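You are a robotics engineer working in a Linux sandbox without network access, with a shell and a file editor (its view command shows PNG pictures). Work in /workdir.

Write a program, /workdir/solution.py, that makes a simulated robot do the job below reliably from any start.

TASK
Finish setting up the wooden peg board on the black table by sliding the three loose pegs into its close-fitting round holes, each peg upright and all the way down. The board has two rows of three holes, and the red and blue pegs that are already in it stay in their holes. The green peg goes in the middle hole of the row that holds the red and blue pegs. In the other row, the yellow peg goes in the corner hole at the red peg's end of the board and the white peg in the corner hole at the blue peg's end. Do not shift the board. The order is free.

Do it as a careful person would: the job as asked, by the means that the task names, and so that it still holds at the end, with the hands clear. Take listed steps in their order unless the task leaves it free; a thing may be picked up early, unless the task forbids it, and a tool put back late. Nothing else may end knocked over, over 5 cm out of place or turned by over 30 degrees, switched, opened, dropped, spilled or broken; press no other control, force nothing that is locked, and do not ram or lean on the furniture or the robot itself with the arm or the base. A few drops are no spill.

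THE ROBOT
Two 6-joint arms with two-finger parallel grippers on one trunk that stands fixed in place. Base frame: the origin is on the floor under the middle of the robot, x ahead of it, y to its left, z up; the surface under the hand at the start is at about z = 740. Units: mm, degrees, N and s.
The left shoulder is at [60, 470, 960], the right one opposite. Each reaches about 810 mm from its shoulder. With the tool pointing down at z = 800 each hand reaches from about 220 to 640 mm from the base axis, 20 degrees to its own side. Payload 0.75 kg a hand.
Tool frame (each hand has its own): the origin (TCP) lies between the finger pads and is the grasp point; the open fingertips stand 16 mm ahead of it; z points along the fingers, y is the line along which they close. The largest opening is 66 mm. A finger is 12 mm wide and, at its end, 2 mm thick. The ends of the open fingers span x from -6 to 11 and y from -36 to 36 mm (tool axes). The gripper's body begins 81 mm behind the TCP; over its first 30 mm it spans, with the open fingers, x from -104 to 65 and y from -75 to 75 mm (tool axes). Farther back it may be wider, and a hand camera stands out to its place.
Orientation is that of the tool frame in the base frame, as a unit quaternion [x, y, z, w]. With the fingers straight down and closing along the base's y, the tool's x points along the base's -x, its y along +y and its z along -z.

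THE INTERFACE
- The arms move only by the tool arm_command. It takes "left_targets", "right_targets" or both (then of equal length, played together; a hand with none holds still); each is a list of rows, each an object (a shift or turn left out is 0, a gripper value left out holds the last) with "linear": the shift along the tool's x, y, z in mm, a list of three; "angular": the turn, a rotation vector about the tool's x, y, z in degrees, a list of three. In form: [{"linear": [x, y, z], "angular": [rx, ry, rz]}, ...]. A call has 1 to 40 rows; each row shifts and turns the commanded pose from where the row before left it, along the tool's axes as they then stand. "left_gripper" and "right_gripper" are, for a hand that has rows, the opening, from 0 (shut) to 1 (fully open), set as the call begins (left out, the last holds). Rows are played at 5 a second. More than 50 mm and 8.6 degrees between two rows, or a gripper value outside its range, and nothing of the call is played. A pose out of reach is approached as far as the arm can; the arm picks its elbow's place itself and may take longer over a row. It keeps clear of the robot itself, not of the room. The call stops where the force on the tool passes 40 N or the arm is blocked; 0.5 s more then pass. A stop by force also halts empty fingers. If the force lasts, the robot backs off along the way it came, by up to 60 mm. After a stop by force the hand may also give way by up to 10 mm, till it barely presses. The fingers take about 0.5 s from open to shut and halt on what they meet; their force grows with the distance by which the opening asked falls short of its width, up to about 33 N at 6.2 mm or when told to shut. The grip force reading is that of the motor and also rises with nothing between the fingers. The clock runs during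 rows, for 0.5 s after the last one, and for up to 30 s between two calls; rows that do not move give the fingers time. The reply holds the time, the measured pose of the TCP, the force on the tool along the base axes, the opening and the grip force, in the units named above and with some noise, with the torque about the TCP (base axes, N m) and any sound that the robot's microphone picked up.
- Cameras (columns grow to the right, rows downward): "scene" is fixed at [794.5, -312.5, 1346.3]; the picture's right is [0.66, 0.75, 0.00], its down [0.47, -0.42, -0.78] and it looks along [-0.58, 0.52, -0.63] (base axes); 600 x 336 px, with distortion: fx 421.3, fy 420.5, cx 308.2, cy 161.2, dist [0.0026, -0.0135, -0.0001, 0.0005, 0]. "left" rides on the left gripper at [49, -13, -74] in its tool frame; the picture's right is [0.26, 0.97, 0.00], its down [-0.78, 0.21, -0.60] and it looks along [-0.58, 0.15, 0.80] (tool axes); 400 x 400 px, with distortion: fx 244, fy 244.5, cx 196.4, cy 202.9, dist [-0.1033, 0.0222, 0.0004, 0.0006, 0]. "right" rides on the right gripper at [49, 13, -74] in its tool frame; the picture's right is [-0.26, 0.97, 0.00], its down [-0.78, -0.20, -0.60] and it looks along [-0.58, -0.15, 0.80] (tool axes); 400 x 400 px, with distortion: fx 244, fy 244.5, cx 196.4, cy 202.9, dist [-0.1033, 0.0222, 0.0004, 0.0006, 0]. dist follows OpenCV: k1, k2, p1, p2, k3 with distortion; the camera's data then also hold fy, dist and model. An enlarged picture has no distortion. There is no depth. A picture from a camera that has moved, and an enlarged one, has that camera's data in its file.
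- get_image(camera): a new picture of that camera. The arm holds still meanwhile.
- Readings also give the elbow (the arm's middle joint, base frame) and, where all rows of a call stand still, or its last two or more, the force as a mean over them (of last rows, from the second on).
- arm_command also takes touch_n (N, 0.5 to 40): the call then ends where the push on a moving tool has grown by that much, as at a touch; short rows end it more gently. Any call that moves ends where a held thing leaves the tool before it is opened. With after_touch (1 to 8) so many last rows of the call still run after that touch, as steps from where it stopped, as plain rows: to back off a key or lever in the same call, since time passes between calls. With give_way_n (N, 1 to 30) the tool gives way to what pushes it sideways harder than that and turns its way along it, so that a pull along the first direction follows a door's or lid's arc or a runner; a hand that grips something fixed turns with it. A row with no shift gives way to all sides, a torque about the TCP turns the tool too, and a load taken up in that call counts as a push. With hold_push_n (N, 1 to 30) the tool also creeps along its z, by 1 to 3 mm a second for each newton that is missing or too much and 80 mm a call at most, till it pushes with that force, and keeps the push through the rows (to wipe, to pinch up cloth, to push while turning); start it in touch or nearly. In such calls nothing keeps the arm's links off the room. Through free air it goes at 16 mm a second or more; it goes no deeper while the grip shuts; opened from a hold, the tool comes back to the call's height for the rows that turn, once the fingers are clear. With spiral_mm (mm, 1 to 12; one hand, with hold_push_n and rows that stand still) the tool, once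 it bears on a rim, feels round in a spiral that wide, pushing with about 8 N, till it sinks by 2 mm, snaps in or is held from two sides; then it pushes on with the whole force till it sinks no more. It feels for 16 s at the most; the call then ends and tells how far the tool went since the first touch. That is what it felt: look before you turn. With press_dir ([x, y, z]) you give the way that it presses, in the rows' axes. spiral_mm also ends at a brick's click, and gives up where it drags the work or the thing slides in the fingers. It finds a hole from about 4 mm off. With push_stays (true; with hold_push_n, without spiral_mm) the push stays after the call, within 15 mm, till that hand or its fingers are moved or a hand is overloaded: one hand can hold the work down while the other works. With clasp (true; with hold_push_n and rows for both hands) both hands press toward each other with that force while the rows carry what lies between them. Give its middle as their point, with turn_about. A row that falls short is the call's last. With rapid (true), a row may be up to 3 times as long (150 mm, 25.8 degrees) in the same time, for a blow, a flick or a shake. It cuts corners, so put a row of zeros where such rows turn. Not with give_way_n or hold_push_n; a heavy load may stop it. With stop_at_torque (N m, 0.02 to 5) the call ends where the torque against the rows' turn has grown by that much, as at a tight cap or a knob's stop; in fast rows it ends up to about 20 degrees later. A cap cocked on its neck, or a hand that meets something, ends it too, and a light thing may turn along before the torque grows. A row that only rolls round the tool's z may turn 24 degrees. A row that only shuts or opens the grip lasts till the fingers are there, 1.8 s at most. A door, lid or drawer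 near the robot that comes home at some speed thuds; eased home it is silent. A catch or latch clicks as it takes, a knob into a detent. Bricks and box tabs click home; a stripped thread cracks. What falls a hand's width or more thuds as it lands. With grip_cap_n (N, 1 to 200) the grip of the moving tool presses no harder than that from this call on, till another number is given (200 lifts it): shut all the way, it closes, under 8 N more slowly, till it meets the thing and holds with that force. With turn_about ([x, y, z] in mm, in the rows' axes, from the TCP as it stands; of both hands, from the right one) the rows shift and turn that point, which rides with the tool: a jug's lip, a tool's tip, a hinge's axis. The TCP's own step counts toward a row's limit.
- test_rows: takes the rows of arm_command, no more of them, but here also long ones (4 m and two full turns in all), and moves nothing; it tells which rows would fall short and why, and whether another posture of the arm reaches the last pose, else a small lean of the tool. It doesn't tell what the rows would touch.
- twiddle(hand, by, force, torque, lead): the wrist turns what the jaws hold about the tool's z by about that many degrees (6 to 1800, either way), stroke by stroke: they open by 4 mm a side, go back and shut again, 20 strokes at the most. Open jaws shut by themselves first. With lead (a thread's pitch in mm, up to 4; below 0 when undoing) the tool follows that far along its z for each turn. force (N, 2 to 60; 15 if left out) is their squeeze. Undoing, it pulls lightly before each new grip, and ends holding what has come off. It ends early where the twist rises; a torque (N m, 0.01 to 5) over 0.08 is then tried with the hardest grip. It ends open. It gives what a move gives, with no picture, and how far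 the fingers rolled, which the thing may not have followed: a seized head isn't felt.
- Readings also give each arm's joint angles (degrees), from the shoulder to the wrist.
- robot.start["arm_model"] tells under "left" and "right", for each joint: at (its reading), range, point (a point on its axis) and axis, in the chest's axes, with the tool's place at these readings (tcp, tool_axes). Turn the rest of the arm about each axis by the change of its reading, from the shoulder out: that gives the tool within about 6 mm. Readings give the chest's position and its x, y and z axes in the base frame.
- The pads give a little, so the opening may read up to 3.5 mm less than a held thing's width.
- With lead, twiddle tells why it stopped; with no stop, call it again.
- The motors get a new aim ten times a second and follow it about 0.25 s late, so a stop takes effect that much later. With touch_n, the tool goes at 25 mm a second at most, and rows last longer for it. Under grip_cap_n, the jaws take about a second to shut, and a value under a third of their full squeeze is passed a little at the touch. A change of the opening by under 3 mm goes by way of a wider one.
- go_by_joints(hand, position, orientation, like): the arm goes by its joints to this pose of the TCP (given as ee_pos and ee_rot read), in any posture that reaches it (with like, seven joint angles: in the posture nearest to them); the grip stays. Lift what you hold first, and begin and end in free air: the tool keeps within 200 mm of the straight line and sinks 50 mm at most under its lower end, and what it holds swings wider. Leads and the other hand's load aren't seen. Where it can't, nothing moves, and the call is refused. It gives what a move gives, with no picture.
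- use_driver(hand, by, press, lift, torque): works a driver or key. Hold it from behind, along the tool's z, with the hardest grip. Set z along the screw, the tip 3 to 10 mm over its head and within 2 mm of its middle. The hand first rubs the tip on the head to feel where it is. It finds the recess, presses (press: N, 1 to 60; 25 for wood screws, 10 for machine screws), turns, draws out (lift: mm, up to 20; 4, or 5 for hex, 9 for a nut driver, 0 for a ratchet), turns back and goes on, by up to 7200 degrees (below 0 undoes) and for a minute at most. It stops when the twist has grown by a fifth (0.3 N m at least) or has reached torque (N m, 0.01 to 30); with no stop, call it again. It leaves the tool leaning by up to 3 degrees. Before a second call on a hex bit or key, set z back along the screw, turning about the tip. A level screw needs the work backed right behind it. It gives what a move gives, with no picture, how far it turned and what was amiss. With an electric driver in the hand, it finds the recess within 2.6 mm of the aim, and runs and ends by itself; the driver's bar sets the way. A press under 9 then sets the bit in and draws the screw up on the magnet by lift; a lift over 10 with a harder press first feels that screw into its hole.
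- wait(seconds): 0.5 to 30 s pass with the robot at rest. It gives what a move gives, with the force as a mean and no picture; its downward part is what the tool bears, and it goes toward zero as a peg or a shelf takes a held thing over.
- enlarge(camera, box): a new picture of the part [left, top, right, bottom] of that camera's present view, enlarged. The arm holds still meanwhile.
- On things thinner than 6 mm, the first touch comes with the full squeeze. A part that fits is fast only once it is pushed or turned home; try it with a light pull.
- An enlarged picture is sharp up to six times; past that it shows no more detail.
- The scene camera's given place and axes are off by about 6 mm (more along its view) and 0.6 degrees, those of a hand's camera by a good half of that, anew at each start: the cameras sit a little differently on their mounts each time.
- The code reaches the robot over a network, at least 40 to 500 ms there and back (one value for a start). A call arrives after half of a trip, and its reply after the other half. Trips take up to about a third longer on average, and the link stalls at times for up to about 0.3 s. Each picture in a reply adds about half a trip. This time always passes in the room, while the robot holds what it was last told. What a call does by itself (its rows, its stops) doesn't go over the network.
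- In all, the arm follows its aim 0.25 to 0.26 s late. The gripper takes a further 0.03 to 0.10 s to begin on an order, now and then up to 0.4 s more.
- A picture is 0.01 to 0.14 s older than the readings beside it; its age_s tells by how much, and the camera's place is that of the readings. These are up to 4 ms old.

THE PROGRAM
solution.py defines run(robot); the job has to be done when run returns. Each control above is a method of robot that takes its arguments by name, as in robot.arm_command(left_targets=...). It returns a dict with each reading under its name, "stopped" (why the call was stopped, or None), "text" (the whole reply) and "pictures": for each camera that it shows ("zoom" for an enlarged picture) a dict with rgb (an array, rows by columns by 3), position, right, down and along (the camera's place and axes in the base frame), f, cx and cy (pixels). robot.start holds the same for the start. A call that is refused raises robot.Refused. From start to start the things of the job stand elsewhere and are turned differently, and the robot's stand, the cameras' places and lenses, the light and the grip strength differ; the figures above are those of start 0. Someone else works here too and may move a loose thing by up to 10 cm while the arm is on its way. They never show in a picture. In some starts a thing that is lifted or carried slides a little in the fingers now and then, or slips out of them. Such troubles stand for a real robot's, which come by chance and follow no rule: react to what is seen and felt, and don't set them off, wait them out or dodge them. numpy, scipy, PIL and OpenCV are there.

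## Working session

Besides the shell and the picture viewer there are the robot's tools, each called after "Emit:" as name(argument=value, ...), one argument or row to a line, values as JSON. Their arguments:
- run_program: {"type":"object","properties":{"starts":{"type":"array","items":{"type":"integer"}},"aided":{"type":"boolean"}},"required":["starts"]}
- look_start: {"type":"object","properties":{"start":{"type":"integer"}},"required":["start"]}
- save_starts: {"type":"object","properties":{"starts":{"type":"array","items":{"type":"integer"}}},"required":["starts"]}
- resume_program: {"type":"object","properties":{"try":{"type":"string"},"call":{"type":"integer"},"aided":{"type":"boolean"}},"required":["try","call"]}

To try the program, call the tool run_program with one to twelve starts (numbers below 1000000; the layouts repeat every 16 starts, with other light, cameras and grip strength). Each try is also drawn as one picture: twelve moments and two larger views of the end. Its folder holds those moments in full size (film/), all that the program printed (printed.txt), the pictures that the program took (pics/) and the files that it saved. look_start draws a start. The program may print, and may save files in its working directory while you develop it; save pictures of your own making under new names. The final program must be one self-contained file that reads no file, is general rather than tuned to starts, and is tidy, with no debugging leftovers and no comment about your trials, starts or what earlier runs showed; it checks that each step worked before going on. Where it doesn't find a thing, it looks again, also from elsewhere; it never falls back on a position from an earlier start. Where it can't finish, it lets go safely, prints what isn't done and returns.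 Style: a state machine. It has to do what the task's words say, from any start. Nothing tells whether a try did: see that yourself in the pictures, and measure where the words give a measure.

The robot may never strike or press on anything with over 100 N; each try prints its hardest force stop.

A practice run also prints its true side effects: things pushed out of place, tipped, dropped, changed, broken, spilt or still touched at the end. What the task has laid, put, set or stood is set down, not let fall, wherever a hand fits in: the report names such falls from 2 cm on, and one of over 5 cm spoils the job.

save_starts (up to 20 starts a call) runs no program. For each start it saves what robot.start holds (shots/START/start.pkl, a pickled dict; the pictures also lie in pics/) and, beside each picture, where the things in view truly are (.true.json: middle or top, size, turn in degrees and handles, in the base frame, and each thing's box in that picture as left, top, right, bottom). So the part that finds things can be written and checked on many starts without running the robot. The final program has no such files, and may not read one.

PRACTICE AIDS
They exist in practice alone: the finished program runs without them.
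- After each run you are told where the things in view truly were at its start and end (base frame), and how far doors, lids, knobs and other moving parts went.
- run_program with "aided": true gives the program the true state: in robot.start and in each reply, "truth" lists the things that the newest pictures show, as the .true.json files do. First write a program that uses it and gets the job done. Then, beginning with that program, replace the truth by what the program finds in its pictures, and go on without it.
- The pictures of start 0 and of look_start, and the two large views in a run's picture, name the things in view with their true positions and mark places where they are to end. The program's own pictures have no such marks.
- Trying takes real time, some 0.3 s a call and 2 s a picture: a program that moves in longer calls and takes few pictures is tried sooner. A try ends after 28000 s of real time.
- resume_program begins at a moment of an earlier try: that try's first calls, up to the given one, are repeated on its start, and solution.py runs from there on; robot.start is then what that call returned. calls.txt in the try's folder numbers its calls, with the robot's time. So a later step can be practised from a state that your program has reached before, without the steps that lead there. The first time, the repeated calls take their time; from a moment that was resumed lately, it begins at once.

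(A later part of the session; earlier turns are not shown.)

```bash
cd /workdir; cat src/1_vision.py
```

```text
# ---------------------------------------------------------------- vision

SPECK = np.ones((3, 3), np.uint8)
EDGE_NOISE = 1.0


class View:
    """A picture with its camera. A hand's view also has its tool pose and the fingers' opening."""

    def __init__(self, picture):
        self.rgb = picture["rgb"]
        self.smooth = cv2.GaussianBlur(self.rgb.astype(np.float32), (0, 0), 0.7)
        self.size = np.array(self.rgb.shape[1::-1])
        self.focal = np.array([picture["f"], picture.get("fy", picture["f"])], float)
        self.centre = np.array([picture["cx"], picture["cy"]], float)
        self.distortion = np.array(picture.get("dist", np.zeros(5)), float)
        self.camera = pose(squared_up([picture[axis] for axis in ("right", "down", "along")]), picture["position"])
        self.tool, self.opening = None, None
        self.masks = self._colour_masks()

    def _colour_masks(self):
        hue, saturation, value = cv2.split(cv2.cvtColor(self.smooth, cv2.COLOR_RGB2HSV))
        yellowness = (self.smooth[..., 1] - self.smooth[..., 2]) / np.maximum(value, 1)
        dull = (saturation < 0.25) & (value < 130)
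        table = np.median(self.smooth[dull], axis=0) + 1 if dull.any() else np.full(3, 50.0)
        balanced = cv2.cvtColor((self.smooth / table).astype(np.float32), cv2.COLOR_RGB2HSV)[..., 1]
        grey = np.minimum(saturation, balanced)
        lit = value > 30
        yellow = lit & (hue > 36) & (hue < 70) & (yellowness > 0.37)
        pale = grey < np.interp(value, [150, 235], [0.3, 0.16])
        ground = np.maximum(cv2.morphologyEx(value * pale, cv2.MORPH_OPEN, np.ones((71, 71), np.uint8)), table.max())
        timber = lit & (hue > 18) & (hue < 64) & ~pale & ~yellow
        glow = np.percentile(value[timber], 80) if timber.any() else 255
        return {"red": lit & ((hue < 16) | (hue > 345)) & (saturation > 0.35),
                "green": lit & (hue > 70) & (hue < 165) & (saturation > 0.27),
                "blue": lit & (hue > 195) & (hue < 240) & (saturation > 0.3),
                "yellow": yellow,
                "white": cv2.morphologyEx(np.uint8(pale & (value > 1.45 * ground)), cv2.MORPH_OPEN, SPECK) > 0,
                "wood": timber & (value > 0.6 * glow)}

    def project(self, points):
        local = apply(inv(self.camera), points)
        depth = np.maximum(local[..., 2], 1.0)
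        x, y = local[..., 0] / depth, local[..., 1] / depth
        k1, k2, p1, p2, k3 = self.distortion
        r = np.minimum(x * x + y * y, 2.5)
        gain = 1 + r * (k1 + r * (k2 + r * k3))
        bent = np.stack([x * gain + 2 * p1 * x * y + p2 * (r + 2 * x * x),
                         y * gain + 2 * p2 * x * y + p1 * (r + 2 * y * y)], -1)
        return bent * self.focal + self.centre

    def point_at(self, pixel, z):
        """Where the ray through a pixel meets the level z, or None."""
        plain = ((pixel - self.centre) / self.focal).reshape(1, 1, 2)
        ray = self.camera[:3, :3] @ [*cv2.undistortPoints(plain, np.eye(3), self.distortion).ravel(), 1]
        if ray[2] > -0.15:
            return None
        return self.camera[:3, 3] + ray * (z - self.camera[2, 3]) / ray[2]

    def scale_at(self, point):
        """Pixels per mm."""
        return self.focal[0] / max(apply(inv(self.camera), point)[2], 1.0)

    def contains(self, pixels):
        return np.all((pixels > 2) & (pixels < self.size - 3), axis=-1)

    def sample(self, image, pixels):
        pixels = np.atleast_2d(pixels.astype(np.float32))
        flat = pixels.ndim == 2
        values = cv2.remap(image.astype(np.float32, copy=False), pixels[None] if flat else pixels, None,
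                           cv2.INTER_LINEAR, borderMode=cv2.BORDER_REPLICATE)
        return values[0] if flat else values

    def normals(self, points, tangents):
        """The pixels of points on a curve, and the curve's normals there."""
        pixels = self.project(points)
        along = unit(self.project(points + 0.1 * unit(tangents)) - pixels)
        return pixels, along[:, ::-1] * [1, -1]

    def outline(self, corners, spacing):
        """Points and tangents on the outline of a convex body, about `spacing` pixels apart."""
        local = apply(inv(self.camera), corners)
        flat = local[:, :2] / np.maximum(local[:, 2:], 1.0) * self.focal
        loop = cv2.convexHull(flat.astype(np.float32), returnPoints=False).ravel()
        loop = np.append(loop, loop[0])
        run = np.append(0, np.cumsum(norm(np.diff(flat[loop], axis=0), axis=1)))
        at = np.linspace(0, run[-1], int(np.clip(run[-1] / spacing, 12, 400)), endpoint=False)
        side = np.searchsorted(run, at, side="right") - 1
        tangents = corners[loop[side + 1]] - corners[loop[side]]
        share = (at - run[side]) / (run[side + 1] - run[side])
        return corners[loop[side]] + share[:, None] * tangents, tangents

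    def cover(self, bodies, margin=0):
        """The pixels that convex bodies cover."""
        mask = np.zeros(self.rgb.shape[:2], np.uint8)
        for corners in bodies:
            polygon = np.clip(self.project(self.outline(corners, 3)[0]), -2000, 2000)
            cv2.fillPoly(mask, [np.round(polygon * 8).astype(np.int32)], 1, shift=3)
        return cv2.dilate(mask, np.ones((2 * margin + 1,) * 2, np.uint8)) > 0

    def finger_parts(self, corners):
        """Finger corners, placed on both fingers."""
        if self.tool is None:
            return []
        return [apply(self.tool, (corners + [0, self.opening / 2, 0]) * [1, side, 1]) for side in (1, -1)]

    def hidden(self, bodies=(), margin=3):
        return self.cover([*self.finger_parts(FINGER_BULK), *bodies], margin)


def find_mount_error(view):
    """How far the hand camera sits from its stated place (tool axes), judged by the fingers' edges."""
    points, tangents = [], []
    for corners in view.finger_parts(FINGER_CORNERS):
        for a, b, count in FINGER_EDGES:
            share = (np.arange(count)[:, None] + 0.5) / count
            points.append(corners[a] + share * (corners[b] - corners[a]))
            tangents.append(np.tile(corners[b] - corners[a], (count, 1)))
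    points = np.vstack(points)
    normals = view.normals(points, np.vstack(tangents))[1]
    shade = np.log(view.smooth.mean(axis=2) + 10)
    slope = np.dstack([cv2.Sobel(shade, -1, 1, 0), cv2.Sobel(shade, -1, 0, 1)]) / 8

    def scores(errors):
        pixels = view.project(points - errors[:, None])
        contrast = (view.sample(slope, pixels) * normals).sum(-1) * view.contains(pixels)
        return np.abs(np.clip(contrast, -0.03, 0.03).reshape(len(errors), -1, 8).mean(2)).mean(1)

    best = np.zeros(3)
    for reach, step in ((9.0, 0.6), (0.8, 0.2)):
        across = span(reach, step)
        errors = best + grid(across, across, span(1.7 * reach, 2.5 * step)) @ view.camera[:3, :3].T
        best = errors[np.concatenate([scores(part) for part in np.array_split(errors, 20)]).argmax()]
    return view.tool[:3, :3].T @ best


def find_pegs(view, colour, level=TABLE_Z, seated=False):
    """Patches of a colour that have a peg's size and shape: (match, pose) for each way that a peg could
    stand or lie on that level, the best first."""
    mask = cv2.morphologyEx(view.masks[colour].astype(np.uint8), cv2.MORPH_CLOSE, SPECK)
    count, labels, stats, centres = cv2.connectedComponentsWithStats(mask)
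    visible = ~view.hidden(margin=0)
    if seated:
        body, postures = SEATED_PEG, [(np.eye(3), PEG_LENGTH / 2 - HOLE_DEPTH)]
    else:
        body, postures = PEG, [(np.eye(3), PEG_LENGTH / 2)]
        postures += [(turn_onto(UP, heading(a)), PEG_RADIUS) for a in range(0, 180, 15)]
    found = []
    for label in range(1, count):
        rough = view.point_at(centres[label], level + PEG_RADIUS)
        if rough is None or not 150 < stats[label, cv2.CC_STAT_AREA] / view.scale_at(rough) ** 2 < 4000:
            continue
        patch, fits = labels == label, []
        for rotation, height in postures:
            aim = centres[label]
            for _ in range(2):
                middle = view.point_at(aim, level + height)
                if middle is None:
                    break
                frame = placing(rotation, PEG_MIDDLE, middle)
                shape = view.cover([apply(frame, body)]) & visible
                if not shape.any():
                    break
                aim = aim + centres[label] - np.argwhere(shape).mean(0)[::-1]
            else:
                fits.append(((shape & patch).sum() / (shape | patch).sum(), frame))
        found += [fit for fit in fits if fit[0] > 0.2]
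    return sorted(found, key=lambda fit: -fit[0])


def steepest(profiles, offsets):
    """Where each profile peaks, finer than its samples, and how high."""
    rows = np.arange(len(profiles))
    top = np.clip(profiles.argmax(1), 1, profiles.shape[1] - 2)
    before, peak, after = (profiles[rows, top + k] for k in (-1, 0, 1))
    rest = np.clip(0.5 * (before - after) / np.minimum(before - 2 * peak + after, -1e-6), -1, 1)
    return offsets[top] + rest * (offsets[1] - offsets[0]), peak


def edge_profiles(view, image, pixels, normals, reach):
    """How the image changes along the normals, within `reach` of the pixels."""
    offsets = span(np.ceil(reach) + 0.5, 0.5)
    values = view.sample(image, pixels[:, None] + offsets[:, None] * normals[:, None])
    return values[:, 2:] - values[:, :-2], offsets[1:-1]


def fit_pose(view, frame, points, normals, targets, weights, tolerance, prior):
    """Move a frame till its points lie on the edges found. The prior is (a pose, a point of it, how far
    that may be off in mm and degrees). Returns the frame with the misses, in pixels."""
    anchor, point, doubt = prior
    stiffness = np.repeat(EDGE_NOISE / np.array(doubt), 3) ** 2

    def stepped(step):
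        pivot = apply(frame, point)
        return placing(turn(step[3:]), pivot, pivot + step[:3]) @ frame

    def misses(step):
        return ((view.project(apply(stepped(step), points)) - targets) * normals).sum(1)

    for _ in range(3):
        miss = misses(np.zeros(6))
        slopes = np.column_stack([(misses(0.01 * axis) - miss) / 0.01 for axis in np.eye(6)])
        trust = weights / (1 + (miss / tolerance) ** 2) ** 2
        pull = stiffness * difference(anchor, frame, point) - slopes.T @ (trust * miss)
        frame = stepped(np.linalg.solve(slopes.T @ (slopes * trust[:, None]) + np.diag(stiffness), pull))
    return frame, misses(np.zeros(6))


def peg_edges(view, frame, start):
    """Points, tangents and weights, in the peg's frame, of the edges that the camera sees from `start` mm
    up: the two sides, the rim of an end that faces it, and the near arc of one that faces away."""
    eye = apply(inv(frame), view.camera[:3, 3])
    distance, edges = norm(eye[:2]), []
    half = np.degrees(np.arccos(PEG_RADIUS / distance)) if distance > 1.5 * PEG_RADIUS else 0
    inset = PEG_CHAMFER / 2
    for z, faces in ((inset, eye[2] < 0), (PEG_LENGTH - inset, eye[2] > PEG_LENGTH)):
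        for angle in np.arange(-176, 180, 8):
            outward, near = heading(bearing(eye) + angle), abs(angle) < half
            if z > start and (faces or near):
                edges.append(((PEG_RADIUS - inset) * outward + z * UP, np.cross(UP, outward), 0.4 if faces and near else 1))
    for angle, z in itertools.product((-half, half) if half else (), np.arange(start + 2, PEG_LENGTH - 1, 2.2)):
        edges.append((PEG_RADIUS * heading(bearing(eye) + angle) + z * UP, UP, 1))
    return [np.array(part, float) for part in zip(*edges)]


def variants(frame, pivot, shifts, turns):
    """The frame shifted in each of these ways, and then turned about the pivot in each of those."""
    moved = np.tile(frame, (len(shifts), 1, 1))
    moved[:, :3, 3] += shifts
    return np.vstack([placing(turn(vector), pivot, pivot) @ moved for vector in turns])


def around(view, frame, reach):
    """Poses near that of a peg which stands or lies on something."""
    centre = apply(frame, PEG_MIDDLE)
    across = span(reach, 1.2 / view.scale_at(centre))
    sight = (view.camera[:3, 3] - centre) / (view.camera[2, 3] - centre[2])
    shifts = grid(across, across, span(reach, reach / 2)) @ np.array([[1, 0, 0], [0, 1, 0], sight])
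    return variants(frame, centre, shifts, np.outer([0] if frame[2, 2] > 0.7 else span(9, 3), UP))


def in_fingers(view, frame):
    """Poses that a held peg takes as it slides and swings between the fingers."""
    closing = view.tool[:3, 1]
    shifts = grid(span(24, 0.8), span(1.2, 0.6)) @ np.array([frame[:3, 2], closing])
    return variants(frame, apply(view.tool, PINCH), shifts, np.outer(span(42, 1.75), closing))


def fit_peg(view, colour, frame, trials, doubt, others=(), start=0.0):
    """The best of the trial poses around `frame`, refined on the peg's edges. Returns it with the share
    of the edges that agrees."""
    shade = np.log(view.smooth + 20)
    clear = 1 - view.hidden(others).astype(np.float32)
    facing = PEG_RADIUS * heading(bearing(apply(inv(frame), view.camera[:3, 3])))
    front = facing + np.outer(np.linspace(start + 2, PEG_LENGTH - 4, 16), UP)
    points, tangents, weights = peg_edges(view, frame, start)
    normals = view.normals(apply(frame, points), tangents @ frame[:3, :3].T)[1]

    def seen(poses, local):
        pixels = view.project(local @ poses[:, :3, :3].transpose(0, 2, 1) + poses[:, None, :3, 3])
        return pixels, view.contains(pixels) * view.sample(clear, pixels)

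    def colouring(poses):
        pixels, shown = seen(poses, front)
        return (view.sample(view.masks[colour], pixels) * shown).sum(1) / (shown.sum(1) + 1)

    def scores(poses):
        pixels, shown = seen(poses, points)
        contrast = norm(view.sample(shade, pixels + normals) - view.sample(shade, pixels - normals), axis=-1)
        edges = ((np.minimum(contrast / 0.3, 1) - 0.4) * shown * weights).mean(1)
        return edges + 0.5 * colouring(poses) - 0.002 * norm(poses[:, :3, 3] - frame[:3, 3], axis=1)

    parts = np.array_split(trials, 1 + len(trials) // 2000)
    frame = trials[np.concatenate([scores(part) for part in parts]).argmax()]
    prior = (frame, HOLD_HEIGHT * UP, doubt)
    for search in (3, 2, 1, 2):
        points, tangents, weights = peg_edges(view, frame, start)
        pixels, normals = view.normals(apply(frame, points), tangents @ frame[:3, :3].T)
        weights = weights * seen(frame[None], points)[1][0]
        change, offsets = edge_profiles(view, view.smooth, pixels, normals, search)
        offset, strength = steepest(norm(change, axis=2), offsets)
        sharp = strength > 2 + 0.03 * view.sample(view.smooth, pixels).mean(1)
        frame, miss = fit_pose(view, frame, points, normals, pixels + offset[:, None] * normals, weights * sharp,
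                               max(search / 3, 0.6), prior)
    agreement = weights @ (sharp & (np.abs(miss) < 0.7)) / max(weights.sum(), 0.3 * len(weights))
    return frame, agreement * min(1, 2 * colouring(frame[None])[0])


def in_front(view, bodies, frame):
    """The bodies that are nearer to the camera than a peg."""
    eye = view.camera[:2, 3]
    return [body for body in bodies if norm(body.mean(0)[:2] - eye) < norm(apply(frame, PEG_MIDDLE)[:2] - eye)]


def standing_bodies(board, filled):
    return [apply(board.seat(name), SEATED_PEG) for name in filled]


def match_board(view, board, filled, others=(), reach=36.0):
    """Shift and turn the board till its colours match the picture. Returns it with the match (at most 1)."""
    holes = np.array([board.hole(name) for name in HOLE_OF])
    top = grid(span(45, 9), span(70, 10), [0.0])
    top = top[norm(top[:, None] - holes, axis=2).min(1) > HOLE_RADIUS + 3]
    spot = np.vstack([np.zeros(3), ring(6, 9)])
    pits = np.vstack([board.hole(name) + spot for name in HOLE_OF if name not in filled])
    border = np.vstack([grid([-55, 55], span(70, 7), [0, -BOARD_HEIGHT]),
                        grid(span(49, 7), [-80, 80], [0, -BOARD_HEIGHT])])
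    around = view.project(apply(board.frame, border))
    border = border[view.sample(view.cover([apply(board.frame, BOARD)], 1), around) < 0.5]
    hidden = view.hidden(others)
    behind_pegs = view.cover(standing_bodies(board, filled), 1)
    wood = np.where(hidden, 0, 2.0 * view.masks["wood"] - 1).astype(np.float32)
    tests = []
    for points, image in ((top, wood), (pits, -2 * wood), (border, -wood)):
        tests.append((points[view.sample(behind_pegs, view.project(apply(board.frame, points))) < 0.5], image))
    for name in FIXED:
        tests.append((board.hole(name) + grid([0], [0], np.arange(8, 40, 4)), 3.0 * view.masks[name]))
    tests = [(points, image.astype(np.float32)) for points, image in tests if len(points)]

    def scores(frame, shifts):
        total, possible = 0.0, 0.0
        for points, image in tests:
            pixels = view.project(apply(frame, points) + shifts[:, None])
            shown = view.contains(pixels) * (1 - view.sample(hidden, pixels))
            total = total + (view.sample(image, pixels) * shown).sum(1)
            possible = possible + shown.sum(1) * np.abs(image).max()
        return total, possible

    frame, match = board.frame, 0.0
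    for extent, step, rise, yaw in ((reach, 4.0, 8.0, 6.0), (4.5, 1.5, 3.0, 2.0)):
        shifts = grid(span(extent, step), span(extent, step), span(rise, rise))
        trials = []
        for angle in span(yaw, yaw):
            turned = frame @ pose(turn(angle * UP))
            total, possible = scores(turned, shifts)
            quality = total / (possible + 40)
            trials.append((quality.max(), shifted(turned, shifts[quality.argmax()])))
        match, frame = max(trials, key=lambda trial: trial[0])
    return board.moved(frame), match


def find_board(view, filled):
    """The board anywhere in the picture, by way of its red and blue pegs, or None."""
    reds, blues = (find_pegs(view, colour, BOARD_Z, seated=True)[:3] for colour in FIXED)
    best, best_match = None, 0.45
    for (_, red), (_, blue), side in itertools.product(reds, blues, (1, -1)):
        row = red[:3, 3] - blue[:3, 3]
        if abs(norm(row) - 2 * HOLE_PITCH) > 20:
            continue
        rotation = turn((bearing(side * row) - 90) * UP)
        middle = (red[:3, 3] + blue[:3, 3]) / 2 + HOLE_DEPTH * UP
        guess = Board(placing(rotation, np.array([HOLE_PITCH / 2, 0, 0]), middle), side)
        board, match = match_board(view, guess, filled, reach=8.0)
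        if match > best_match:
            best, best_match = board, match
    if best is None:
        return None
    centre = view.point_at(view.project(best.frame[:3, 3]), BOARD_Z)
    return best.moved(pose(best.frame[:3, :3], centre))


def fit_board(view, board, filled, others, doubt):
    """Refine the board's pose on the rims of its open holes and on its top edges. Returns it with the
    share of the rims that agrees."""
    circle = ring(1, 48)
    open_holes = [board.hole(name) for name in HOLE_OF if name not in filled]
    points = [hole + HOLE_RADIUS * circle for hole in open_holes]
    tangents = [np.cross(UP, circle)] * len(open_holes)
    on_rim = len(open_holes) * len(circle)
    eye = apply(inv(board.frame), view.camera[:3, 3])
    for outward in ring(1, 4):
        along = np.cross(outward, UP)
        distance, length = np.abs(outward[:2]) @ BOARD_HALF, np.abs(along[:2]) @ BOARD_HALF
        if eye @ outward < distance - 5:
            points.append(outward * distance - BOARD_BEVEL * UP + span(length - 6, 3)[:, None] * along)
            tangents.append(np.tile(along, (len(points[-1]), 1)))
    points, tangents = np.vstack(points), np.vstack(tangents)
    rim = np.arange(len(points)) < on_rim
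    brightness = view.smooth[..., :2].mean(axis=2)
    frame, agreement = board.frame, 0.0
    scale = min(view.scale_at(frame[:3, 3]), view.focal[0] / 100)
    for search in [scale * mm for mm in (4, 4, 2.5, 1.5)] + [2, 2]:
        search = max(search, 2)
        pixels, normals = view.normals(apply(frame, points), tangents @ frame[:3, :3].T)
        hidden = view.hidden([*standing_bodies(board.moved(frame), filled), *others], int(search / 2) + 3)
        shown = view.contains(pixels) & (view.sample(hidden, pixels) < 0.5)
        if (shown & rim).sum() < 18:
            return board, 0.0
        change, offsets = edge_profiles(view, brightness, pixels, normals, search)
        offset, strength = steepest(-change, offsets)
        weights = shown * (strength > 6) * np.where(rim, 1.0, 0.4)
        targets = pixels + offset[:, None] * normals
        frame, miss = fit_pose(view, frame, points, normals, targets, weights, max(search / 2.5, 0.7),
                               (board.frame, ORIGIN, doubt))
        agreement = (rim & (weights > 0) & (np.abs(miss) < 1.0)).sum() / max((shown & rim).sum(), 40)
    return board.moved(frame), agreement


def sits_in(view, board, hole, colour, filled):
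    """Whether the view shows that peg upright and all the way down in that hole."""
    seat = board.seat(hole)
    if not (view.masks[colour] & view.cover([apply(seat, SEATED_PEG)])).any():
        return False
    others = in_front(view, standing_bodies(board, [name for name in filled if name != hole]), seat)
    shifts = grid(span(1.2, 0.6), span(1.2, 0.6), np.arange(-2, HOLE_DEPTH + 2))
    frame, agreement = fit_peg(view, colour, seat, variants(seat, ORIGIN, shifts, [ORIGIN]), (0.7, 1.0), others, HOLE_DEPTH)
    body = [apply(frame, SEATED_PEG)]
    spill = (view.masks[colour] & view.cover(body, 12) & ~view.cover(body, 2)).sum() / view.cover(body).sum()
    return agreement > 0.45 and abs((frame - seat)[2, 3]) < 4.5 and spill < 0.25
```

```bash
cd /workdir; cat src/2_arm.py src/3_layout.py
```

```text
# ---------------------------------------------------------------- arm

class Interrupted(Exception):
    """A move was refused or stopped."""


class Chain:
    """One arm's kinematics: waist, shoulder, elbow, forearm roll, wrist pitch and wrist roll."""

    JOINTS = [0, 1, 3, 4, 5, 6]
    WEIGHTS = np.array([1.0, 1.0, 1.0, 0.5, 0.5, 0.5])

    def __init__(self, start, side):
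        model = start["arm_model"][side]
        chest = pose(squared_up(start["chest axes"]), start["chest position"])
        self.rest = np.array(model["at"])[self.JOINTS]
        self.limits = np.array(model["range"])[self.JOINTS]
        self.points = apply(chest, np.array(model["point"])[self.JOINTS])
        self.axes = unit(np.array(model["axis"])[self.JOINTS] @ chest[:3, :3].T)
        self.tool = chest @ pose(squared_up(model["tool_axes"]), model["tcp"])
        self.shoulder, elbow, self.wrist = self.points[[1, 2, 4]]
        self.length = norm(elbow - self.shoulder) + norm(self.wrist - elbow)
        self.wrist_in_tool = apply(inv(self.tool), self.wrist)

    def forward(self, joints, point=ORIGIN):
        """The tool's pose, and how one of its points shifts and it turns for a degree of each joint."""
        frame, axes, pivots = np.eye(4), np.zeros((6, 3)), np.zeros((6, 3))
        for i, change in enumerate(joints - self.rest):
            axes[i], pivots[i] = frame[:3, :3] @ self.axes[i], apply(frame, self.points[i])
            frame = frame @ placing(turn(change * self.axes[i]), self.points[i], self.points[i])
        tool = frame @ self.tool
        return tool, np.hstack([np.radians(np.cross(axes, apply(tool, point) - pivots)), axes]).T

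    def solve(self, tool, joints, point=None, free=1):
        """The joint angles for a pose, sought from `joints` on. Where only some joints are free, the
        place of the point counts for more than the turn."""
        point = self.wrist_in_tool if point is None else point
        for _ in range(30):
            here, slopes = self.forward(joints, point)
            slopes, error = self.WEIGHTS[:, None] * slopes * free, self.WEIGHTS * difference(tool, here, point)
            step = np.linalg.solve(slopes.T @ slopes + 1e-3 * np.eye(6), slopes.T @ error)
            joints = joints + step * 25 / max(np.abs(step).max(), 25)
            if norm(step) < 0.003:
                break
        return joints

    def spare_reach(self, tool):
        return self.length - norm(apply(tool, self.wrist_in_tool) - self.shoulder)

    def posture(self, tool):
        """Joint angles for a pose, with the wrist well bent and no joint near its limit, or None."""
        if self.spare_reach(tool) < 2:
            return None
        swing = bearing(apply(tool, self.wrist_in_tool) - self.shoulder) - bearing(self.wrist - self.shoulder)
        waist = self.rest[0] + wrapped(swing)
        joints = self.solve(tool, np.array([waist, 35, 50, 0, 80, wrapped(waist - bearing(tool[:3, 1]) + 90)]))
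        joints[[3, 5]] = wrapped(joints[[3, 5]])
        inside = np.all((joints > self.limits[:, 0] + 4) & (joints < self.limits[:, 1] - 4))
        reached = norm(difference(tool, self.forward(joints)[0])) < 0.5
        return joints if inside and reached and joints[4] > 20 and abs(joints[3]) < 120 else None


class Arm:
    """An arm whose soft joints stick and trail their aim, and whose hand truly points a few degrees off
    its reading. Poses given to it and taken from it are the corrected ones."""

    TRAIL = np.array([0.2, 1.45, 0.35, 0.15, 0.2, 0.3])
    SAG = np.array([0.0, -0.3, 0.0, 0.0, 0.0, 0.0])
    LEAST_STEP = np.array([0.12, 0.35, 0.4, 0.0, 0.0, 0.5])
    SHOULDER, WRIST = np.array([0, 1, 0, 0, 0, 0]), np.array([0, 0, 0, 1, 1, 0])
    SHAKE = np.outer([1.5, -1.3, 1.1, -0.9, 0.75, -0.6, 0.5, -0.4, 0.3, -0.2, 0], [0, 0, 0, 0.7, 1, 0])
    STILL = {"linear": [0.0, 0.0, 0.0]}

    def __init__(self, robot, side):
        self.robot, self.side = robot, side
        self.chain = Chain(robot.start, side)
        self.twist, self.rise = np.eye(4), 0.0
        self._read(robot.start)
        self.aim, self.bias = self.chain.rest, np.zeros(6)
        view = View(robot.start["pictures"][side])
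        view.tool, view.opening = self.reading, FULL_OPENING
        self.stated_mount = inv(self.reading) @ view.camera
        self.mount = shifted(self.stated_mount, find_mount_error(view))

    def _read(self, reply):
        rotation = Rotation.from_quat(reply[f"{self.side}_ee_rot"]).as_matrix()
        self.reading = pose(rotation, reply[f"{self.side}_ee_pos"])
        self.joints = np.array(reply[f"{self.side}_joint angles"])[Chain.JOINTS]
        self.opening = reply[f"{self.side}_grip_width"]

    def corrected(self, reading):
        return shifted(reading @ self.twist, self.rise * UP)

    def as_read(self, tool):
        return shifted(tool, -self.rise * UP) @ inv(self.twist)

    @property
    def tool(self):
        return self.corrected(self.reading)

    def look(self):
        view = View(self.robot.get_image(camera=self.side)["pictures"][self.side])
        view.tool, view.opening = self.corrected(view.camera @ inv(self.stated_mount)), self.opening
        view.camera = view.tool @ self.mount
        return view

    def level(self, view, frame, z):
        """Learn the hand's error from a frame in the view that truly is upright and at height z.
        Corrects the view, and returns the corrected frame."""
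        reading, seen = self.as_read(view.tool), inv(view.tool) @ frame
        rotation = view.tool[:3, :3]
        self.twist = self.twist @ pose(rotation.T @ turn_onto(frame[:3, 2], UP) @ rotation)
        self.rise += z - (self.corrected(reading) @ seen)[2, 3]
        view.tool = self.corrected(reading)
        view.camera = view.tool @ self.mount
        return view.tool @ seen

    def _play(self, aims, still=0, **options):
        """Lead the aim through these joint angles."""
        path = [self.aim]
        for aim in aims:
            aim = aim + self.SAG + self.bias
            change = difference(self.chain.forward(aim)[0], self.chain.forward(path[-1])[0])
            count = int(max(norm(change[:3]) / 42, norm(change[3:]) / 7.2)) + 1
            path += list(np.linspace(path[-1], aim, count + 1)[1:])
        tools = [self.chain.forward(aim)[0] for aim in path]
        if self.chain.spare_reach(tools[-1]) < 3:
            raise Interrupted("the goal is out of reach")
        steps = [inv(a) @ b for a, b in zip(tools, tools[1:])]
        rows = [{"linear": step[:3, 3].tolist(), "angular": turn_vector(step[:3, :3]).tolist()} for step in steps]
        rows += [self.STILL] * still
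        for first in range(0, len(rows), 40):
            try:
                reply = self.robot.arm_command(**{f"{self.side}_targets": rows[first:first + 40]}, **options)
            except self.robot.Refused as refusal:
                raise Interrupted(str(refusal)) from refusal
            self._read(reply)
            if reply["stopped"]:
                self.aim, self.bias = self.chain.solve(self.reading, self.joints), np.zeros(6)
                raise Interrupted(reply["stopped"])
            self.aim = path[min(first + 40, len(steps))]

    def _follow(self, path, press=0.0):
        """Take the joints along a path, each aimed ahead by its trail while it moves, and leave them at ease."""
        trails = self.TRAIL * np.clip(np.diff([self.joints, *path], axis=0) / 0.03, -1, 1)
        last = path[-1] + trails[-1] + press * self.SHOULDER
        self._play([self.joints + 0.7 * trails[0], *(path + trails), last, last, path[-1]])

    def _modelled(self, goal):
        """The present pose and a goal, both as the kinematic model has them."""
        here = self.chain.forward(self.joints)[0]
        return here, here @ inv(self.reading) @ self.as_read(goal)

    def set_opening(self, width):
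        self._play([], still=4, **{f"{self.side}_gripper": min(width / FULL_OPENING, 1.0)})

    def travel(self, goal, point=ORIGIN, stride=25.0):
        """Bring a point of the tool straight to its place in the goal, at about `stride` mm a row."""
        here, goal = self._modelled(goal)
        if self.chain.spare_reach(goal) < 6:
            raise Interrupted("the goal is out of reach")
        last = self.chain.posture(goal)
        last = self.chain.solve(goal, self.joints) if last is None else last
        start, end = apply(here, point), apply(goal, point)
        swing = max(norm(difference(goal, here)[3:]), np.abs(last - self.joints).max())
        count = int(max(norm(end - start) / stride, swing / 4.5)) + 1
        shares = np.sin(np.arange(1, count + 1) / count * np.pi / 2) ** 2
        betweens = self.joints + np.outer(shares, last - self.joints)
        poses = [placing(self.chain.forward(between)[0][:3, :3], point, start + share * (end - start))
                 for share, between in zip(shares, betweens)]
        path = np.array([self.chain.solve(tool, between) for tool, between in zip(poses, betweens)])
        free = np.abs(path - self.joints).max(0) >= self.LEAST_STEP
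        self._follow(np.array([self.chain.solve(tool, np.where(free, joints, self.joints), point, free)
                               for tool, joints in zip(poses, path)]))

    def trim(self, goal, point):
        """Shift a point sideways by the wrist alone, which a fading shake keeps from sticking."""
        slopes = self.chain.forward(self.joints, point)[1][:2] * self.WRIST
        step = np.linalg.lstsq(slopes, difference(goal, self.tool, point)[:2], rcond=0.05)[0]
        wanted = self.joints + np.clip(step, -3, 3)
        self._play(wanted + self.SHAKE)
        self.bias = np.clip(self.bias + 0.4 * self.WRIST * (wanted - self.joints), -1.5, 1.5)

    def settle(self, goal, point=ORIGIN, across=1.0, height=3.0):
        """Correct the pose till the point is that near to its place. Tells whether it is."""
        for _ in range(8):
            error = difference(goal, self.tool, point)
            if norm(error[:2]) > max(across, 6) or abs(error[2]) > height or norm(error[3:] * [1, 1, 0.5]) > 2:
                self.travel(goal, point, stride=8)
                miss = self.chain.solve(self._modelled(goal)[1], self.joints) - self.joints
                self.bias = np.clip(self.bias + 0.5 * (miss - np.clip(miss, -0.5, 0.5)), -1.5, 1.5)
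            elif norm(error[:2]) > across:
                self.trim(goal, point)
            else:
                return True
        return False

    def slide(self, rise, point, press=0.0):
        """Move a point straight up or down at a steady pace, by shoulder and wrist alone, and end with
        `press` degrees more aim for the shoulder. Returns how far it rose."""
        here, before = self.chain.forward(self.joints)[0], apply(self.tool, point)[2]
        heights = np.linspace(0, rise, int(abs(rise) / 5.5) + 2)[1:]
        self._follow(np.array([self.chain.solve(shifted(here, height * UP), self.joints, point, self.SHOULDER + self.WRIST)
                               for height in heights]), press)
        return apply(self.tool, point)[2] - before


# ---------------------------------------------------------------- what stands where, and how to get at it

def middle(frame):
    return apply(frame, PEG_MIDDLE)


def stands(frame):
    return abs(frame[2, 2]) > 0.7


def resting(frame):
    """A measured peg, set exactly upright or exactly level."""
    if stands(frame):
        return placing(np.eye(3), PEG_MIDDLE, middle(frame))
    return placing(tool_rotation(bearing(frame[:3, 2]), 90), PEG_MIDDLE, middle(frame))


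def grip_at(lean):
    """A peg's pose in the tool frame, when it is held near its top by a tool of that lean."""
    return inv(placing(tool_rotation(0, lean), PINCH, HOLD_HEIGHT * UP))


def other_way_up(frame):
    return frame @ pose(turn([0, 180, 0]), PEG_LENGTH * UP)


class Layout:
    """The board, the pegs in it, and the loose pegs as last seen."""

    def __init__(self):
        self.board, self.seated, self.loose = None, list(FIXED), {}

    def missing(self):
        return [colour for colour in LOOSE if colour not in self.seated]

    def pegs(self, but=None):
        return ([self.board.seat(name) for name in self.seated]
                + [frame for colour, frame in self.loose.items() if colour != but])

    def level_at(self, point):
        on_board = self.board is not None and self.board.distance(point) == 0
        return BOARD_Z if on_board else TABLE_Z

    def in_order(self, colour):
        """Whether a loose peg stands on the table."""
        return stands(self.loose[colour]) and self.level_at(middle(self.loose[colour])) == TABLE_Z

    def sunk(self, frame):
        """How deep a peg's foot is in the board."""
        depth = BOARD_Z - frame[2, 3]
        return depth if depth > 3 and stands(frame) and self.level_at(frame[:3, 3]) == BOARD_Z else 0.0

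    def has_room(self, place, colour):
        """Whether no other peg is in the way of one that is to stand at a place."""
        axes = np.vstack([apply(frame, np.outer(np.linspace(5, 55, 6), UP)) for frame in self.pegs(but=colour)])
        return norm((axes - place)[:, :2], axis=1).min() > 2 * PEG_RADIUS + 3

    def candidates(self, view, colour):
        """Poses in which the view may show that peg, on the table or on the board, the best first."""
        found = [(match + 0.2 * stands(frame), frame)
                 for level in (TABLE_Z, BOARD_Z) for match, frame in find_pegs(view, colour, level)
                 if match > 0.4 and self.level_at(middle(frame)) == level
                 and np.all((WORK_AREA[0] < middle(frame)[:2]) & (middle(frame)[:2] < WORK_AREA[1]))]
        return [frame for _, frame in sorted(found, key=lambda fit: -fit[0])]

    def clearance(self, tool, opening, colour):
        """The gap between a hand and everything but that peg."""
        finger = FINGER_POINTS + [0, opening / 2, 0]
        points = np.vstack([apply(tool, finger), apply(tool, finger * [1, -1, 1]), apply(tool, PALM_POINTS) - 8 * UP])
        if points[:, 2].min() < TABLE_Z - 4:
            return 0.0
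        gaps = [norm(np.maximum(points[:, [0, 2]] - SHELF_EDGE, 0), axis=1),
                self.board.distance(points[points[:, 2] < BOARD_Z - 4])]
        for frame in self.pegs(but=colour):
            local = apply(inv(frame), points) - PEG_MIDDLE
            outside = np.column_stack([norm(local[:, :2], axis=1), np.abs(local[:, 2])]) - [PEG_RADIUS, PEG_LENGTH / 2]
            gaps.append(norm(np.maximum(outside, 0), axis=1))
        return np.concatenate(gaps).min()

    def best_tool(self, chain, colour, frame, grip, opening):
        """The cost and the pose of the best way to hold a peg at `frame` with that grip."""
        options = []
        for spin in range(0, 360, 10 if stands(frame) else 180):
            tool = frame @ pose(turn(spin * UP)) @ inv(grip)
            spare = chain.spare_reach(tool)
            if spare > LEAST_SPARE_REACH and tool[2, 2] < 0:
                gap = self.clearance(tool, opening, colour)
                askew = abs(wrapped(bearing(tool[:3, 1]) - 90 - bearing(tool[:3, 3] - chain.shoulder)))
                if gap > 1.5:
                    options.append((0.15 * max(0, 70 - spare) + max(0, 11 - gap) + 0.06 * askew, tool))
        options.sort(key=lambda option: option[0])
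        return next((option for option in options if chain.posture(option[1]) is not None), (np.inf, None))

    def route(self, start, goal, colour):
        """A way for a hanging peg, round the other pegs: its corners, from start to goal."""
        posts = np.array([middle(frame) for frame in self.pegs(but=colour)]) * [1, 1, 0] + goal[2] * UP
        nodes = np.vstack([start, goal, *(post + ring(1.15 * ROUTE_GAP, 10) for post in posts)])
        share = np.linspace(0, 1, 24)[:, None]
        lines = nodes[:, None, None] + share * (nodes[None, :, None] - nodes[:, None, None])
        gaps = np.min([norm(lines - post, axis=-1) for post in posts], axis=0)
        crowding = (np.maximum(ROUTE_GAP - gaps, 0) ** 2).mean(-1)
        costs = norm(nodes[:, None] - nodes, axis=-1) * (1 + crowding / 10) + 8
        towards = shortest_path(costs, indices=1, return_predecessors=True)[1]
        way = [0]
        while way[-1] != 1:
            way.append(towards[way[-1]])
        return nodes[way]
```

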